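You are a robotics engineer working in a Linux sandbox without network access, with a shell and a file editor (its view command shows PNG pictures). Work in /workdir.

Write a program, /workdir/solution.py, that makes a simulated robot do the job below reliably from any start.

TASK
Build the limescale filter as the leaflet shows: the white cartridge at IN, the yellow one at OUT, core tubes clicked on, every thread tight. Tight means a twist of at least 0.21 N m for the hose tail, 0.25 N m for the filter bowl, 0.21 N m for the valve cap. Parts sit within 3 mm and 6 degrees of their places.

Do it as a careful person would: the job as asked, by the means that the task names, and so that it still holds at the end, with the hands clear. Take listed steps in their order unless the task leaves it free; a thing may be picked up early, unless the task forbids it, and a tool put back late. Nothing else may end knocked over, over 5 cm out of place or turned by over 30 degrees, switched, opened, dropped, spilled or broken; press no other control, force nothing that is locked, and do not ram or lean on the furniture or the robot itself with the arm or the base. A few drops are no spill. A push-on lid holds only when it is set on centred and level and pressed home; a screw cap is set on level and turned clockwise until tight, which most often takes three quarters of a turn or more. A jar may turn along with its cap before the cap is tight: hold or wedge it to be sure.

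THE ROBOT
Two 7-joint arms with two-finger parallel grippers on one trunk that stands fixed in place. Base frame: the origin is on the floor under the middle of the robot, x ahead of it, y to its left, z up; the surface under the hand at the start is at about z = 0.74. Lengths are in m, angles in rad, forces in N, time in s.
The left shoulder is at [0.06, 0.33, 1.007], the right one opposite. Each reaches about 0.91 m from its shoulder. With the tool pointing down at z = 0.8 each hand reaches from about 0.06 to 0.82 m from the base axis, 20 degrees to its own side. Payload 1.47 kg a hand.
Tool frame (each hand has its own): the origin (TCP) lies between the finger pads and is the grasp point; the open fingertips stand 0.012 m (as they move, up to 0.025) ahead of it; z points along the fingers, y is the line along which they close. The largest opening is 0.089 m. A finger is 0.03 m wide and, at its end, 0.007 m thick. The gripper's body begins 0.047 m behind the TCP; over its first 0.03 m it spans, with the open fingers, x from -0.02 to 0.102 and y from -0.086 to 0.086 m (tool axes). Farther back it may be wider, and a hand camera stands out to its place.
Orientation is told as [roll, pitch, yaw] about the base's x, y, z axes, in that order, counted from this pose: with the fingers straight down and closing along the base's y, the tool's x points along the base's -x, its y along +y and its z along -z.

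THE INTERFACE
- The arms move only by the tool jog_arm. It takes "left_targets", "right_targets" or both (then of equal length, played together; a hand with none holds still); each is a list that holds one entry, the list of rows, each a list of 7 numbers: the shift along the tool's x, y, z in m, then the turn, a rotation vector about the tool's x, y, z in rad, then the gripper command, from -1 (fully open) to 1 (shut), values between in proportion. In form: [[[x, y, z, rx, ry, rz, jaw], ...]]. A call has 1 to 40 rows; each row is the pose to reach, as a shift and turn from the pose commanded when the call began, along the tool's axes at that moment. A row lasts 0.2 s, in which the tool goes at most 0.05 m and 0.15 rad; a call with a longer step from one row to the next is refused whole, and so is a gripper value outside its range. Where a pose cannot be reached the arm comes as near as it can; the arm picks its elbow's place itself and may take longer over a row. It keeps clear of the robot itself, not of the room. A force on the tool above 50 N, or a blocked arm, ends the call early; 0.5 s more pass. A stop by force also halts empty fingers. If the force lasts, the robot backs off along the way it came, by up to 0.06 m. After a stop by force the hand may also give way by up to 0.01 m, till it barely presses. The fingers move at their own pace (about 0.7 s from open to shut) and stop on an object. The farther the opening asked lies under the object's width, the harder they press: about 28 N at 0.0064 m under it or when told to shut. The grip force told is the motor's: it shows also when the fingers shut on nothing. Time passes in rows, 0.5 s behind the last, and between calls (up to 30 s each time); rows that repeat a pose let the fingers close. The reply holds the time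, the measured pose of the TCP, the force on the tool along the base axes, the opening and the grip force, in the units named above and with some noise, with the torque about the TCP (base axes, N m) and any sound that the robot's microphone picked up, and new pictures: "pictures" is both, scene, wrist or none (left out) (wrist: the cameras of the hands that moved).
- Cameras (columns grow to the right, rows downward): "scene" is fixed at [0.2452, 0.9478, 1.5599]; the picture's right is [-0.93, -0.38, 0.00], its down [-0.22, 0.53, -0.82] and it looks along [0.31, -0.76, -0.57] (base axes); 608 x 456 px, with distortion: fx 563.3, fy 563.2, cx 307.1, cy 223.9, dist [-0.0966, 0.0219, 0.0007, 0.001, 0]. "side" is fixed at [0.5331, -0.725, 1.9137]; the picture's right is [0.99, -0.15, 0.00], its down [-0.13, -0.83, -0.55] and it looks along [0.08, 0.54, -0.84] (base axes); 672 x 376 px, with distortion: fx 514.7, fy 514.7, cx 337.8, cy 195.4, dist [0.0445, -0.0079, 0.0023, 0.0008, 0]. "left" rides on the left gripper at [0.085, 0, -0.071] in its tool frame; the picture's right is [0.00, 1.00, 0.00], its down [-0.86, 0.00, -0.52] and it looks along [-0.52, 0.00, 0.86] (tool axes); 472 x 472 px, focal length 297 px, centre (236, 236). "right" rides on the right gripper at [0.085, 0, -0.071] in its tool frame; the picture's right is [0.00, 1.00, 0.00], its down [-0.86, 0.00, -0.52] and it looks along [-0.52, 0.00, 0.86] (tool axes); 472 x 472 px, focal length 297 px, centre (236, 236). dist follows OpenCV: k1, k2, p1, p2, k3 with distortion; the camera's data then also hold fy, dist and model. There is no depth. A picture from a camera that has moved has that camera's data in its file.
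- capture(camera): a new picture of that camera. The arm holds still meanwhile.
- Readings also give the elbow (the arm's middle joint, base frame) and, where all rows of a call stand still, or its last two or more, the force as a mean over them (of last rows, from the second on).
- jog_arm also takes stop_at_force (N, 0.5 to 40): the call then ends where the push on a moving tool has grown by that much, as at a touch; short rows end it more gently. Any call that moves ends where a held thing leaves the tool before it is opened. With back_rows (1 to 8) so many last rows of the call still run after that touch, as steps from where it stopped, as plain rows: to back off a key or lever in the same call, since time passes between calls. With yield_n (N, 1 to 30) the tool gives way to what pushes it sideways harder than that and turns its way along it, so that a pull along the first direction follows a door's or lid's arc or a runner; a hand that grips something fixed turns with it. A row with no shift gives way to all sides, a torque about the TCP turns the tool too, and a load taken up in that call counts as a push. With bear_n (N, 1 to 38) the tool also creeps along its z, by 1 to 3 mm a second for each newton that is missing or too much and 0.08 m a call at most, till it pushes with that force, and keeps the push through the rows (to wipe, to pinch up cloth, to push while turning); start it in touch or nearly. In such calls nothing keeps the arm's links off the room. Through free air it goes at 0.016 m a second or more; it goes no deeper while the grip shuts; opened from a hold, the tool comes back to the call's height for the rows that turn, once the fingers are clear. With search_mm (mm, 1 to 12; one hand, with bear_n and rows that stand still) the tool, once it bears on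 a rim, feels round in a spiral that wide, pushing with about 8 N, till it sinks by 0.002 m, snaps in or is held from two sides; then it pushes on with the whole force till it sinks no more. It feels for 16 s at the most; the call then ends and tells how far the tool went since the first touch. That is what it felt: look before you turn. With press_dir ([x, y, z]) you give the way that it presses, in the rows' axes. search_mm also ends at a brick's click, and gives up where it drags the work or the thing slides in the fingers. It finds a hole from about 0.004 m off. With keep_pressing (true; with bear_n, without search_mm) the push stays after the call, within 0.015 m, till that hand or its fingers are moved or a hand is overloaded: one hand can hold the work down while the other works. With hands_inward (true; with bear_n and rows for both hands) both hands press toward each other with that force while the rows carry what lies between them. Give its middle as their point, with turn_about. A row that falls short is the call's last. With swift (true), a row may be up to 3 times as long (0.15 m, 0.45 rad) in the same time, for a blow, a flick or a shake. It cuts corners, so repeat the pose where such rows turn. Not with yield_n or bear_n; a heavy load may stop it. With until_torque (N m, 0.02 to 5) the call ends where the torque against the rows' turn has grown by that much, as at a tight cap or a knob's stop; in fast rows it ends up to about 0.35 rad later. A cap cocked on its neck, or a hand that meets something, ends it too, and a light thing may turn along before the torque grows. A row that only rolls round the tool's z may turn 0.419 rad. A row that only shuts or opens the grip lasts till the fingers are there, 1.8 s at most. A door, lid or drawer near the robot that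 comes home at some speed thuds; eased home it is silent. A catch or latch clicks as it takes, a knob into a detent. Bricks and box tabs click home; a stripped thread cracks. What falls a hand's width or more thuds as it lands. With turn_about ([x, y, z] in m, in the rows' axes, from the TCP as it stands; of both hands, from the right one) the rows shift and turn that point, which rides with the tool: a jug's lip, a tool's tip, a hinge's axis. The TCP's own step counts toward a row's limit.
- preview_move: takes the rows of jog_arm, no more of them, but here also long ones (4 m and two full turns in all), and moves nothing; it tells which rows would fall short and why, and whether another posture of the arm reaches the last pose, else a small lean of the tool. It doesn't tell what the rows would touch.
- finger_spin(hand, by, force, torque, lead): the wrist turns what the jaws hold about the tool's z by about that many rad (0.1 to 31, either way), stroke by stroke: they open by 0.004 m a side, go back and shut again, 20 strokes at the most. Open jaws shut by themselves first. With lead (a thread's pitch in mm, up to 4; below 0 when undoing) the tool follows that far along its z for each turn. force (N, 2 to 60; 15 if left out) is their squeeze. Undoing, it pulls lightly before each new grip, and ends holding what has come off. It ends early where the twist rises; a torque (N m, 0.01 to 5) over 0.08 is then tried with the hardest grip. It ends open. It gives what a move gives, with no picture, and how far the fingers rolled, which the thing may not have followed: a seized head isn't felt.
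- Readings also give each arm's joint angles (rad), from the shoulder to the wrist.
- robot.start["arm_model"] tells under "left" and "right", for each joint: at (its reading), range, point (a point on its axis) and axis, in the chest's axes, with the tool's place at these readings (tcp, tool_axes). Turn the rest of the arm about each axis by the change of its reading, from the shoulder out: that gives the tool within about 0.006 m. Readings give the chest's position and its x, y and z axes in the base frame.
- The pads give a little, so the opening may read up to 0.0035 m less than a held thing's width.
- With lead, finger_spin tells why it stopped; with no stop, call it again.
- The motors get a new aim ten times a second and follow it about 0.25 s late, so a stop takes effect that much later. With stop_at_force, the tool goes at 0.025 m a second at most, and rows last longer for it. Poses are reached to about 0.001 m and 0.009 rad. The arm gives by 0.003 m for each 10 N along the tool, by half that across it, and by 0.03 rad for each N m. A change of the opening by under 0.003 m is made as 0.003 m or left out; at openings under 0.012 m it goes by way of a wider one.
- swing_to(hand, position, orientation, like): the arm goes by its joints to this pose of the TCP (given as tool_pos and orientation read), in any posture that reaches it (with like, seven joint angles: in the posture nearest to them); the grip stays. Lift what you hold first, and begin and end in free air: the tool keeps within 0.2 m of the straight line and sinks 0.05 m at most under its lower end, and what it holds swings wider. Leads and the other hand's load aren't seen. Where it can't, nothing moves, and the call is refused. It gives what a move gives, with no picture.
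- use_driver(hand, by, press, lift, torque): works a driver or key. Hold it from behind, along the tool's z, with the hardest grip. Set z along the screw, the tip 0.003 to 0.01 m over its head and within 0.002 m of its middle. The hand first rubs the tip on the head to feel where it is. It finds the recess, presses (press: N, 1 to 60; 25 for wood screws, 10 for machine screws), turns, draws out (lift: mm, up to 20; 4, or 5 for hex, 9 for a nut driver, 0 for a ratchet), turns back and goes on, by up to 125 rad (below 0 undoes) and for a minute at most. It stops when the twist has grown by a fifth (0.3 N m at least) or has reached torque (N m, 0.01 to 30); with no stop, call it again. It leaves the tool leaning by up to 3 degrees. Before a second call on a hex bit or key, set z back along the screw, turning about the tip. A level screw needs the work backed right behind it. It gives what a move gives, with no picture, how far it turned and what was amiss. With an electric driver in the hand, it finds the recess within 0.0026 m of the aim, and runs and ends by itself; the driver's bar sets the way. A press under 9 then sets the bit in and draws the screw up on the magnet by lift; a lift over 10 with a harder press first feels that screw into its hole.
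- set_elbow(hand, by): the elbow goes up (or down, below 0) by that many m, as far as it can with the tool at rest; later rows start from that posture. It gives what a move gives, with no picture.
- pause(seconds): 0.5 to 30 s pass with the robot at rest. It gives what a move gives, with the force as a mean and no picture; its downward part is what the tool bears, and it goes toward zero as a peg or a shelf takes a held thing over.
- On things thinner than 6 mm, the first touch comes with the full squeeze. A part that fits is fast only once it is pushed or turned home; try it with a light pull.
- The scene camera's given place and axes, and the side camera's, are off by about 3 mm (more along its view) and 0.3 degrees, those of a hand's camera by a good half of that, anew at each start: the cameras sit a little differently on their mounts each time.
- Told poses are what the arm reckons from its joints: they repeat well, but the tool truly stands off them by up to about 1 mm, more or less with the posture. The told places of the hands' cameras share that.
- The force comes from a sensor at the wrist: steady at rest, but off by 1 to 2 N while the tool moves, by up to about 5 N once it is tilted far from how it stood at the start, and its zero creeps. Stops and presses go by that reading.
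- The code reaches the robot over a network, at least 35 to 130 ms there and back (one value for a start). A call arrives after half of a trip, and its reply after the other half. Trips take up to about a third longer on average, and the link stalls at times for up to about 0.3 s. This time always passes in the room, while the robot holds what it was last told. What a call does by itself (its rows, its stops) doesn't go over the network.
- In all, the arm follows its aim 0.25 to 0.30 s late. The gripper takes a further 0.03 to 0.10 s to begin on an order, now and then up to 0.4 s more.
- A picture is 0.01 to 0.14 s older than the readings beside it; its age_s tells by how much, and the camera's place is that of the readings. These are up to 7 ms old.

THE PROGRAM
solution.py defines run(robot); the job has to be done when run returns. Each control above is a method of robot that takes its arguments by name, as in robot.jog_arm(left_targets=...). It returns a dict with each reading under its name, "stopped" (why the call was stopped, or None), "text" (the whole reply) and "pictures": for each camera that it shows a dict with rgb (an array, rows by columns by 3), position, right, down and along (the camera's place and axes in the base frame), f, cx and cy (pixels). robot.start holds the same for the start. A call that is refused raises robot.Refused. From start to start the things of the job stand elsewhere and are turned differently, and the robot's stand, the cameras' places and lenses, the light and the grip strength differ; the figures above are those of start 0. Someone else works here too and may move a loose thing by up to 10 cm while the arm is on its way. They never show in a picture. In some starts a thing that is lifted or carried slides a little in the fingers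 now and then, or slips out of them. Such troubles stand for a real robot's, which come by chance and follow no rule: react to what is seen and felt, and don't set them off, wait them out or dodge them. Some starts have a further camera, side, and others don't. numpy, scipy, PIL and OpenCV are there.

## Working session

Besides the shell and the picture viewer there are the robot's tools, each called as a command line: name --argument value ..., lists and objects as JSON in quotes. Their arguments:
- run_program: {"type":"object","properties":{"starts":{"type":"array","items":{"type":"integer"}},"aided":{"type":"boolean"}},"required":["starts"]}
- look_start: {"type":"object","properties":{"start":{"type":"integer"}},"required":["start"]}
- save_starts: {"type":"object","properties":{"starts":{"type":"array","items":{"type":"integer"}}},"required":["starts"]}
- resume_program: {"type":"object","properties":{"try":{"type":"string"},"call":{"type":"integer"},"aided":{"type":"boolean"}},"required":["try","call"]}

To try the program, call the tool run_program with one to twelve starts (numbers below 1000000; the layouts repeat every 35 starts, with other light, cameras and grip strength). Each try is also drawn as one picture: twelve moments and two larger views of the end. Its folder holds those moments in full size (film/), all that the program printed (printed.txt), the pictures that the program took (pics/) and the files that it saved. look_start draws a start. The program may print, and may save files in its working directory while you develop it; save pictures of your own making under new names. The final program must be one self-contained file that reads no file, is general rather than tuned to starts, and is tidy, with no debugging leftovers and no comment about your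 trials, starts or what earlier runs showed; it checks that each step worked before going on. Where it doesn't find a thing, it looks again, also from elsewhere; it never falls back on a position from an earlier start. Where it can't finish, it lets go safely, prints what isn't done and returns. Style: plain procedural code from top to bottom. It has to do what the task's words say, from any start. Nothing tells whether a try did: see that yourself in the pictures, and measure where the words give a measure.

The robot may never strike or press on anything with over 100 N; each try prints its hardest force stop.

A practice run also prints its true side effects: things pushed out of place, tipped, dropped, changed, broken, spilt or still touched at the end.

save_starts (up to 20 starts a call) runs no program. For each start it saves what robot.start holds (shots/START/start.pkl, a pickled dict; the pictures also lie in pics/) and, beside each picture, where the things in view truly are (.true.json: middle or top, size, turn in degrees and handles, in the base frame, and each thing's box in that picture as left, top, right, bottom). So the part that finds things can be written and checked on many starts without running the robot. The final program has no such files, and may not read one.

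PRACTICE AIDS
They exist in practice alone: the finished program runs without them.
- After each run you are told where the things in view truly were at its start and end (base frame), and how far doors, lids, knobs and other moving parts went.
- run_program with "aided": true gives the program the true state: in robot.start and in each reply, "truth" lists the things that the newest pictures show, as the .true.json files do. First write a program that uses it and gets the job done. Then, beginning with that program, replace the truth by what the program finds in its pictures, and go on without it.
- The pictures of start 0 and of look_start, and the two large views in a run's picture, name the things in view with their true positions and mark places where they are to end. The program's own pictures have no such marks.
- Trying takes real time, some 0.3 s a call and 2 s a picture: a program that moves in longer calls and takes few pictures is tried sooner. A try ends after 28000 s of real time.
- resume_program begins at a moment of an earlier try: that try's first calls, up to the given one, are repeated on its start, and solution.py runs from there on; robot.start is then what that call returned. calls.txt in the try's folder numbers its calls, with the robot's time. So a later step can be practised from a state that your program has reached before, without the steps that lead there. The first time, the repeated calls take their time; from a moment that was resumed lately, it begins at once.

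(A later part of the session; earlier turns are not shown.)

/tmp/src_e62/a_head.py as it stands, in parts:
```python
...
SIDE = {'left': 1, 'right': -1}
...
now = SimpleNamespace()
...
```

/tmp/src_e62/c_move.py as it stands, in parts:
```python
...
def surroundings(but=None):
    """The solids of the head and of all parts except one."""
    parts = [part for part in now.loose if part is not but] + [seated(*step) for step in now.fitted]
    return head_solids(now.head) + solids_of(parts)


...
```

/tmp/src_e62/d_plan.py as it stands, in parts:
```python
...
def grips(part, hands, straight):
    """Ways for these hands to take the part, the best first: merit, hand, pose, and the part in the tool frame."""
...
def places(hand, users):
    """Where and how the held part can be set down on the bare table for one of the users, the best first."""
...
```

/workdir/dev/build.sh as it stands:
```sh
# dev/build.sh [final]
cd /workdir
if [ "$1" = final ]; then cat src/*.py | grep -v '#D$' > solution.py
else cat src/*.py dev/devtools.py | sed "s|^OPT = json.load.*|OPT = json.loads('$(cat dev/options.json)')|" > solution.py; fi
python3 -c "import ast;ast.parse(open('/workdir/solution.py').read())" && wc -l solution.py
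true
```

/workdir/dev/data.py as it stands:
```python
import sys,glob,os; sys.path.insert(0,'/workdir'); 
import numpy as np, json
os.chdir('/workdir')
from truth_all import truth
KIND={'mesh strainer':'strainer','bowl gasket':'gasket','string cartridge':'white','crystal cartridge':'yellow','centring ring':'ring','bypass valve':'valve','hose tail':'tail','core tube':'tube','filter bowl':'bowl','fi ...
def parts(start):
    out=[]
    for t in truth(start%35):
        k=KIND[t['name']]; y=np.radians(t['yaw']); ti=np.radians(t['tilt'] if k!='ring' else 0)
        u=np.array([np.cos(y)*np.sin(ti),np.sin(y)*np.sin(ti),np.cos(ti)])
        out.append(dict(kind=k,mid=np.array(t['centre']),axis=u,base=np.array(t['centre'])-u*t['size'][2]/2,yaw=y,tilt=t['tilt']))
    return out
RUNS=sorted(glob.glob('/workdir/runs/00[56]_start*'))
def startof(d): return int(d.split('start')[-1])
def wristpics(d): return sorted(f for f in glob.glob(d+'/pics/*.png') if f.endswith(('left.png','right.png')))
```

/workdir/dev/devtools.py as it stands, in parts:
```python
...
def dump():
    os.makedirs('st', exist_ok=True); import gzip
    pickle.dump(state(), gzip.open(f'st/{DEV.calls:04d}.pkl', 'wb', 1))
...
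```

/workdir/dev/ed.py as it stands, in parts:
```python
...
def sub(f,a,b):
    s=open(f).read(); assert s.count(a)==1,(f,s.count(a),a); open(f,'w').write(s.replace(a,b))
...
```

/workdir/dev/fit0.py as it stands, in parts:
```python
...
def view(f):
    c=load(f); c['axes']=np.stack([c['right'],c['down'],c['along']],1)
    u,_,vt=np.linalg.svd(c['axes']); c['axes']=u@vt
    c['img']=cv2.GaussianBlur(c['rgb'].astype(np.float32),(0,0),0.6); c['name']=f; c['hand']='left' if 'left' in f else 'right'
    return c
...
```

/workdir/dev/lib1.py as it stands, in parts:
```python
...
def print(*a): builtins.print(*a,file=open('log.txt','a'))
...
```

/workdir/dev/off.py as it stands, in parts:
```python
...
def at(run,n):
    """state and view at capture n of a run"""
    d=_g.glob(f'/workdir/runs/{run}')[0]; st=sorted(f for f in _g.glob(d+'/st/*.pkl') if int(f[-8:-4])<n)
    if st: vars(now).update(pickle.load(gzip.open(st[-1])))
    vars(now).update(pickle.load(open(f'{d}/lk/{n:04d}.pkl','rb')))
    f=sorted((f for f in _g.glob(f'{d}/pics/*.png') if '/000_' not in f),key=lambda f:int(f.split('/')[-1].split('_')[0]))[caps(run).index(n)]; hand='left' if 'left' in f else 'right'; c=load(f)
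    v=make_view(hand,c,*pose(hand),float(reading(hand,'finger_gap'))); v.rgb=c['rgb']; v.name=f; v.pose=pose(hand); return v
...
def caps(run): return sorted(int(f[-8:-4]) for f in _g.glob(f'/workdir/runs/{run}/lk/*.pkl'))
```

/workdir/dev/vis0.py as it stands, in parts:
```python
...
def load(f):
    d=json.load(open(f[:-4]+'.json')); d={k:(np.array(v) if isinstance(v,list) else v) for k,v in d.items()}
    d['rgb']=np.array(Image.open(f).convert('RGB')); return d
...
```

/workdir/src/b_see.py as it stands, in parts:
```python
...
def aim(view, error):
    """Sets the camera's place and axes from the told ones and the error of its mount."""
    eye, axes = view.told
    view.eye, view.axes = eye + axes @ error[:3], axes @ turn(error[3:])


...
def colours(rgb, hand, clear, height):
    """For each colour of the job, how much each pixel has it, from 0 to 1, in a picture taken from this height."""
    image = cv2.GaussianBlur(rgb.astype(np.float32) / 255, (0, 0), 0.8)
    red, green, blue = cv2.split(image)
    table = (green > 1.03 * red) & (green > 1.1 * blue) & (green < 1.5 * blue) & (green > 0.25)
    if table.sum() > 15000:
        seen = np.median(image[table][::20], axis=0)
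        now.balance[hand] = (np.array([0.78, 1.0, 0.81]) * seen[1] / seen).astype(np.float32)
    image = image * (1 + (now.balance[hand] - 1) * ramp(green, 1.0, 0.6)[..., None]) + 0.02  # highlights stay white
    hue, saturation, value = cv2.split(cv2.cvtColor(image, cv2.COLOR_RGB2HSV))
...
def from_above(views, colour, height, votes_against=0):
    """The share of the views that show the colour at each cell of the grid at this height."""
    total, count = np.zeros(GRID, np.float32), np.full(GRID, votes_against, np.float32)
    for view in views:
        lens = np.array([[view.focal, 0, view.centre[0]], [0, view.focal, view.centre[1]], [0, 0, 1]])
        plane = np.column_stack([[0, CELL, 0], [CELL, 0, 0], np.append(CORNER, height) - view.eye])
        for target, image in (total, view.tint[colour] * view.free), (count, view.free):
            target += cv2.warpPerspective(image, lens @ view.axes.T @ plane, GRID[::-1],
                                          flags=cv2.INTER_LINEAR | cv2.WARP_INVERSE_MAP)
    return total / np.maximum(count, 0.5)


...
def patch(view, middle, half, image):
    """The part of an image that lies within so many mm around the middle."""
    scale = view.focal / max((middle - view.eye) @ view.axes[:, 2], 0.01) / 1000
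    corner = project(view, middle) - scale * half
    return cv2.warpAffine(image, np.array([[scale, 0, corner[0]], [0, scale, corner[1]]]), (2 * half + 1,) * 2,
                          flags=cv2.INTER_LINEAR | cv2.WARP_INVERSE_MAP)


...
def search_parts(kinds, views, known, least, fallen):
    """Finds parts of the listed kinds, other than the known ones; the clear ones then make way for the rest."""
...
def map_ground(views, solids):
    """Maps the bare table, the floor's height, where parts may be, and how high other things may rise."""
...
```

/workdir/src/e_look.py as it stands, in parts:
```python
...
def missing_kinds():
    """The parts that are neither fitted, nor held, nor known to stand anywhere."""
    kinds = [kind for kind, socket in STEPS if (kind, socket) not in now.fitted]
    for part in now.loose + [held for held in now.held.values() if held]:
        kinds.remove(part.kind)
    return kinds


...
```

```bash
cd /workdir && cat dev/off.py; cat dev/t81.py; cat dev/t82.py; cat dev/ed.py
```

```text
import sys,time; sys.path.insert(0,'/workdir/dev')
from data import *; from vis0 import load; from PIL import Image
import glob as _g
SRC=''.join(l if not l.rstrip().endswith('#D') or 'now.candidates' in l or 'part.merit =' in l or 'now.ends' in l else '\n' for f in sorted(_g.glob('/workdir/src/*.py')) for l in open(f))
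exec(compile(SRC,'sol','exec'))
CT=np.array([0.085,0,-0.071]); CA=np.array([[0,1,0],[-0.857,0,-0.515],[-0.515,0,0.857]]).T
def reset():
    now.mount_error={h:np.zeros(6) for h in SIDE}; now.balance={h:np.ones(3,np.float32) for h in SIDE}
def oview(f,gap=0.089):
    c=load(f); A=np.column_stack([c['right'],c['down'],c['along']]); R=A@CA.T
    v=make_view('left' if 'left' in f else 'right',c,c['position']-R@CT,R,gap); v.name=f; v.rgb=c['rgb']; return v
COL=dict(table=(0,70,0),mat=(50,50,50),grey=(130,130,130),white=(255,255,255),glass=(0,200,220),red=(255,0,0),warm=(255,170,0),green=(0,255,0),blue=(0,0,255))
def paint(v):
    o=np.zeros((472,472,3),np.float32)
    for k,c in COL.items(): o=o*(1-v.tint[k][...,None])+v.tint[k][...,None]*np.array(c)
    o[v.free==0]=o[v.free==0]*0.5+np.array([100,0,100])
    return np.clip(o,0,255).astype(np.uint8)
def sheet(ims,cols,scale=1,out='/workdir/pics/m.png'):
    ims=list(ims)
    while len(ims)%cols: ims.append(ims[0]*0)
    M=np.vstack([np.hstack(ims[i:i+cols]) for i in range(0,len(ims),cols)]); Image.fromarray(M).resize((int(M.shape[1]*scale),int(M.shape[0]*scale)),Image.LANCZOS).save(out)
NM={'white':'white cartridge','yellow':'yellow cartridge'}
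def crop(v,parts,size=150,tint=False,pad=1.5):
    p=parts[0]; uv=project(v,rims(p)).reshape(-1,2); m=(uv.min(0)+uv.max(0))/2; h=(uv.max(0)-uv.min(0)).max()/2*pad+4; z=size/2/h
    M=np.array([[-z,0,size/2+z*m[0]],[0,-z,size/2+z*m[1]]])
    im=cv2.warpAffine(paint(v) if tint else (255*(v.rgb/255.)**0.75).astype(np.uint8),M,(size,size),flags=cv2.INTER_CUBIC)
    for p,col in zip(parts,[(255,0,255),(0,255,255),(255,255,0)]):
        q,_,w=part_outline(p,v)
        for a in q[w>0]@M[:,:2].T+M[:,2]: cv2.circle(im,tuple((a*16).round().astype(int)),9,col,-1,cv2.LINE_AA,4)
    return im
def best_views(p,V,n):
    W=[v for v in V if likeness(p,[v])[1]>0.5]; W.sort(key=lambda v:np.linalg.norm(v.eye-p.middle)); return (W+V)[:n]
def setup(s):
    d=[d for d in RUNS if startof(d)==s][0]; reset(); V=[oview(f) for f in wristpics(d)]; S=V[:10]
    head=search_head(S)
    for h in SIDE: now.head,_=fit_mount(head,[v for v in V if v.hand==h])
    now.candidates=[]; map_ground(S,[]); hide(V,head_solids(now.head))
    return V,S,[new_part(NM.get(t['kind'],t['kind']),t['mid'],t['axis']) for t in parts(s) if t['kind']!='head']
import pickle,gzip
def at(run,n):
    """state and view at capture n of a run"""
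    d=_g.glob(f'/workdir/runs/{run}')[0]; st=sorted(f for f in _g.glob(d+'/st/*.pkl') if int(f[-8:-4])<n)
    if st: vars(now).update(pickle.load(gzip.open(st[-1])))
    vars(now).update(pickle.load(open(f'{d}/lk/{n:04d}.pkl','rb')))
    f=sorted((f for f in _g.glob(f'{d}/pics/*.png') if '/000_' not in f),key=lambda f:int(f.split('/')[-1].split('_')[0]))[caps(run).index(n)]; hand='left' if 'left' in f else 'right'; c=load(f)
    v=make_view(hand,c,*pose(hand),float(reading(hand,'finger_gap'))); v.rgb=c['rgb']; v.name=f; v.pose=pose(hand); return v
def mm(v): return np.round(np.asarray(v,float)*1000,1)
def caps(run): return sorted(int(f[-8:-4]) for f in _g.glob(f'/workdir/runs/{run}/lk/*.pkl'))
# whole search for lost parts, with the first views
from off import *
import sys, time, glob as _g
CASES=pickle.load(open('/tmp/t78.pkl','rb'))
def d(p): return f"{p.kind[:3]} {mm(p.middle)} t{np.degrees(tilt_of(p.axis)):.0f} m{p.merit:.2f}{'' if p.sure else '?'}"
C=[c for c in CASES if any(k in sys.argv[1].split(',') for k,_ in c[4])]
for run,n0,first,ns,truth in C[int(sys.argv[2])::2]:
    F=[at(run,n) for n in caps(run)[:14]]
    vars(now).update(pickle.load(gzip.open(sorted(_g.glob(f'/workdir/runs/{run}/st/*.pkl'))[1]))); hide(F,surroundings())
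    V=[at(run,n) for n in first]; now.first_views=F
    now.loose=[p for p in now.loose if not any(k==p.kind and np.linalg.norm(p.middle-np.array(t)/1000)<0.1 and k not in missing_kinds() for k,t in truth)]
    known=now.loose+[seated(*s) for s in now.fitted]; t0=time.time(); M=missing_kinds()
    R=search_parts(M,V,known,0.75,True)
    print(run[:3],run[-3:],n0,len(V),M,[(k[:3],t) for k,t in truth],'->',[d(p) for p in R],'%.0fs'%(time.time()-t0),flush=True)
from off import *
import sys, time, glob as _g
def d(p): return f"{p.kind[:3]} {mm(p.middle)} t{np.degrees(tilt_of(p.axis)):.0f} m{getattr(p,'merit',0):.2f}"
runs=[r.split('/')[-1] for r in sorted(_g.glob('/workdir/runs/03[1-5]_*')) if len(_g.glob(r+'/st/*.pkl'))>1]
for run in runs[int(sys.argv[1])::2]:
    S=pickle.load(gzip.open(sorted(_g.glob(f'/workdir/runs/{run}/st/*.pkl'))[1]))
    L=open(f'/workdir/runs/{run}/log.txt').read().split('\n'); n1=int([l for l in L if '] found' in l][0].split()[0][1:])
    V=[at(run,n) for n in caps(run) if n<=n1]; vars(now).update(S); old=now.loose
    for v in V: aim(v,now.mount_error[v.hand])
    now.loose=[]; now.first_views=[]; map_ground(V[:8],[]); t0=time.time()
    R=search_parts(missing_kinds(),V,[],0.55,False)
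    same=lambda p,q: p.kind==q.kind and np.linalg.norm(p.middle-q.middle)<0.006
    print(run,len(V),len(old),len(R),'unsure',sum(not p.sure for p in R),'old',sum(not p.sure for p in old),'lost',[d(p) for p in old if not any(same(p,q) for q in R)],'new',[d(p) for p in R if not any(same(p,q) for q in old)],'%.0fs'%(time.time()-t0),flush=True)
import os; os.chdir('/workdir')
A,B,C,D,E,F=['src/'+f for f in ('a_head.py','b_see.py','c_move.py','d_plan.py','e_look.py','f_job.py')]
def sub(f,a,b):
    s=open(f).read(); assert s.count(a)==1,(f,s.count(a),a); open(f,'w').write(s.replace(a,b))
def put(f,name,text):
    """replace the top-level function `name`"""
    import re
    s=open(f).read(); m=re.search(r'^def '+name+r'\(.*?(?=\n\n\n|\Z)',s,re.S|re.M); assert m,name
    tail='\n' if m.end()==len(s) else ''
    open(f,'w').write(s[:m.start()]+text.strip('\n')+tail+s[m.end():])
```

```bash
cd /workdir && rm -rf /tmp/src_e63 && cp -r src /tmp/src_e63 && grep -n "tint" src/*.py && cat > dev/t85.py <<'E'
from off import *
import tracemalloc, resource, time
run='035_start409'
def rss(): return resource.getrusage(resource.RUSAGE_SELF).ru_maxrss//1024
print('base',rss())
tracemalloc.start()
def peak(name,f):
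    tracemalloc.reset_peak(); a=tracemalloc.get_traced_memory()[0]; t=time.time(); r=f(); c,p=tracemalloc.get_traced_memory()
    print(name,'kept',(c-a)>>20,'peak',(p-a)>>20,'rss',rss(),'%.1fs'%(time.time()-t)); return r
V=peak('views',lambda:[at(run,n) for n in caps(run)[:14]])
S=pickle.load(gzip.open(sorted(_g.glob(f'/workdir/runs/{run}/st/*.pkl'))[1])); vars(now).update(S)
for v in V: aim(v,now.mount_error[v.hand])
peak('map',lambda:map_ground(V[:8],surroundings()))
for p in now.loose[:16:3]:
    G=peak('grips '+p.kind,lambda:grips(p,list(SIDE),False))
    if G:
        now.held[G[0][1]]=G[0][3]; peak('places',lambda:places(G[0][1],list(SIDE))); now.held[G[0][1]]=None
now.first_views=V; now.loose=now.loose[1:]
peak('search',lambda:search_parts(missing_kinds(),V,now.loose,0.55,True))
E
cd dev && python3 t85.py
```

```text
src/b_see.py:57:    tint = {
src/b_see.py:69:    return {name: np.asarray(share, np.float32) for name, share in tint.items()}
src/b_see.py:81:    view.tint = colours(picture['rgb'], hand, view.clear, view.eye[2])
src/b_see.py:98:        for target, image in (total, view.tint[colour] * view.free), (count, view.free):
src/b_see.py:370:            tint = patch(view, part.middle, half, view.tint[colour]) * free
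src/b_see.py:373:            value += weight * (np.vdot(inside, tint) / (area + 1) - np.vdot(band, tint) / (np.vdot(band, free) + 1))
src/b_see.py:394:        evidence = {colour: patch(view, middle, half + play, (view.tint[colour] - 0.4) * view.free)
base 89
views kept 183 peak 196 rss 296 2.7sTraceback (most recent call last):
  File "/workdir/dev/t85.py", line 11, in <module>
    S=pickle.load(gzip.open(sorted(_g.glob(f'/workdir/runs/{run}/st/*.pkl'))[1])); vars(now).update(S)
                                   ^^
NameError: name '_g' is not defined
```

```bash
cd /workdir/dev && sed -i 's/^import tracemalloc, resource, time/import tracemalloc, resource, time, glob as _g/' t85.py && python3 t85.py
```

```text
base 89
views kept 183 peak 196 rss 296 2.1s
map kept 6 peak 17 rss 304 0.4s
grips bowl kept 2 peak 16 rss 317 6.4s
places kept 0 peak 50 rss 368 4.0s
grips tube kept 14 peak 19 rss 368 17.0s
places kept 0 peak 71 rss 407 5.5s
grips tail kept 5 peak 15 rss 407 14.6s
places kept 0 peak 64 rss 407 3.4s
grips yellow cartridge kept 9 peak 16 rss 407 15.9s
places kept 0 peak 62 rss 407 3.0s
grips valve kept 4 peak 15 rss 407 13.5s
places kept 0 peak 73 rss 415 5.7s
grips strainer kept 4 peak 15 rss 415 12.4s
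places kept 0 peak 69 rss 415 4.3s
search kept 0 peak 21 rss 415 40.5s
```

```bash
cd /workdir/dev && cat > e64.py <<'E'
from ed import *
sub(B,"how much each pixel has it, from 0 to 1, in a picture","how much each pixel has it, from 0 to 255, in a picture")
sub(B,"return {name: np.asarray(share, np.float32) for name, share in tint.items()}","return {name: np.round(255 * share).astype(np.uint8) for name, share in tint.items()}")
sub(B,"    return total / np.maximum(count, 0.5)","    return total / 255 / np.maximum(count, 0.5)")
sub(B,"tint = patch(view, part.middle, half, view.tint[colour]) * free","tint = patch(view, part.middle, half, view.tint[colour]) * free / 255")
sub(B,"(view.tint[colour] - 0.4) * view.free)","view.tint[colour] * view.free / 255 - 0.4 * view.free)")
sub('dev/off.py',"o=o*(1-v.tint[k][...,None])+v.tint[k][...,None]*np.array(c)","o=o*(1-v.tint[k][...,None]/255)+v.tint[k][...,None]/255*np.array(c)")
E
python3 e64.py && cd .. && awk 'length>120 && !/#D$/' src/*.py; cd dev; cat > t86.py <<'E'
# same search with the old and the new source
import sys, pickle, gzip, glob, time, importlib, numpy as np
src=sys.argv[1]
txt=open('/workdir/dev/off.py').read().replace('/workdir/src/',src+'/')
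exec(compile(txt,'off','exec'))
import glob as _g, resource
out=[]
for run in ['035_start409','035_start444','035_start417','035_start412']:
    S=pickle.load(gzip.open(sorted(_g.glob(f'/workdir/runs/{run}/st/*.pkl'))[1]))
    V=[at(run,n) for n in caps(run)[:14]]; vars(now).update(S)
    for v in V: aim(v,now.mount_error[v.hand])
    now.loose=[]; now.first_views=[]; map_ground(V[:8],[]); t0=time.time()
    R=search_parts(missing_kinds(),V,[],0.55,False)
    out.append([(p.kind,p.middle,p.axis,p.merit) for p in R]); print(run,len(R),'%.0fs'%(time.time()-t0),resource.getrusage(resource.RUSAGE_SELF).ru_maxrss//1024,flush=True); del V
pickle.dump(out,open(sys.argv[2],'wb'))
E
(python3 t86.py /tmp/src_e63 /tmp/o_old.pkl > /tmp/o_old.txt &  python3 t86.py /workdir/src /tmp/o_new.pkl > /tmp/o_new.txt; wait); cat /tmp/o_old.txt /tmp/o_new.txt; python3 - <<'E'
import pickle,numpy as np
A=pickle.load(open('/tmp/o_old.pkl','rb'));B=pickle.load(open('/tmp/o_new.pkl','rb'))
for a,b in zip(A,B):
    D=[min((np.linalg.norm(p[1]-q[1]),abs(p[3]-q[3]),np.degrees(np.arccos(min(1,abs(p[2]@q[2]))))) for q in b if q[0]==p[0]) for p in a]
    print(np.max(D,axis=0)*[1000,1,1])
E
```

```text
035_start409 16 37s 310
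035_start444 16 21s 325
035_start417 16 30s 326
035_start412 16 36s 328
035_start409 16 34s 230
035_start444 16 22s 236
035_start417 16 31s 239
035_start412 16 36s 240
[0.00000000e+00 2.62856483e-05 1.14590292e-04]
[0.00000000e+00 4.98294830e-05 1.14599833e-04]
[0.00000000e+00 4.58657742e-05 1.14590292e-04]
[0.00000000e+00 9.53674316e-05 1.14590292e-04]
```

```bash
cd /workdir && sh dev/build.sh final && grep -nE "log\(|overlay|dump\(|open\(|pickle|#D|truth|mm\(|DEV|OPT" solution.py; awk 'length>120' solution.py; python3 -m pyflakes solution.py 2>&1 | head; python3 - <<'E'
import ast,re,builtins
s=open('/workdir/solution.py').read(); t=ast.parse(s)
defs=[n.name for n in t.body if isinstance(n,(ast.FunctionDef,ast.ClassDef))]
for n in t.body:
    if isinstance(n,ast.Assign):
        for x in ast.walk(n.targets[0]):
            if isinstance(x,ast.Name): defs.append(x.id)
print('unused',[d for d in defs if len(re.findall(r'\b'+d+r'\b',s))<2], 'dups',[d for d in set(defs) if defs.count(d)>1])
# names that are loaded but never bound
import symtable
def walk(tb):
    for sy in tb.get_symbols():
        if sy.is_global() and sy.is_referenced() and sy.get_name() not in g and not hasattr(builtins,sy.get_name()): print('unbound',tb.get_name(),sy.get_name())
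        if tb.get_type()=='function' and sy.is_local() and sy.is_assigned() and not sy.is_referenced() and not sy.is_parameter() and sy.get_name()!='_' and not any(sy.get_name() in [z.get_name() for z in c.get_symbols()] for c in tb.get_children()): print('never read',tb.get_name(),sy.get_name())
    for c in tb.get_children(): walk(c)
top=symtable.symtable(s,'s','exec'); g={x.get_name() for x in top.get_symbols() if x.is_assigned() or x.is_imported() or x.is_namespace()}
walk(top)
print(sorted(set(re.findall(r'now\.(\w+)',s))))
E
```

```text
2129 solution.py
python3.13: No module named pyflakes
unused ['run'] dups []
never read rims around
never read rims foot
never read head_solids x
never read head_solids y
never read head_solids radius
never read head_solids top
never read from_above target
never read part_outline y
never read finger_outline tip
never read finger_outline far
never read search_head score
never read search_head middle
never read scan half
never read scan score
never read attitudes tilts
never read resting_pose raised
never read fallen_pose low
never read fallen_pose high
never read overlap steps
never read candidates heights
never read search_parts count
never read follow last
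never read follow path
never read way gaps
never read ways_down local
never read ways_down room
never read holds deepest
never read holds ends
never read clearance_maps heights
never read hands_for reach
never read places above
never read sweep offset
never read sweep x
never read sweep y
never read sweep goals
never read see_again distance
never read see_head spot
never read see_gasket part
never read see_gasket lever
never read best_grip blocked_point
never read best_grip blocked_axes
never read head_grips taken
['area', 'balance', 'bare', 'blocked', 'clicked', 'clutter', 'done', 'first_views', 'fitted', 'floor', 'head', 'head_known', 'held', 'inland', 'last_put', 'loose', 'lost_at', 'mount_error', 'opening', 'origin', 'phantoms', 'reply', 'robot', 'sweeps']
```

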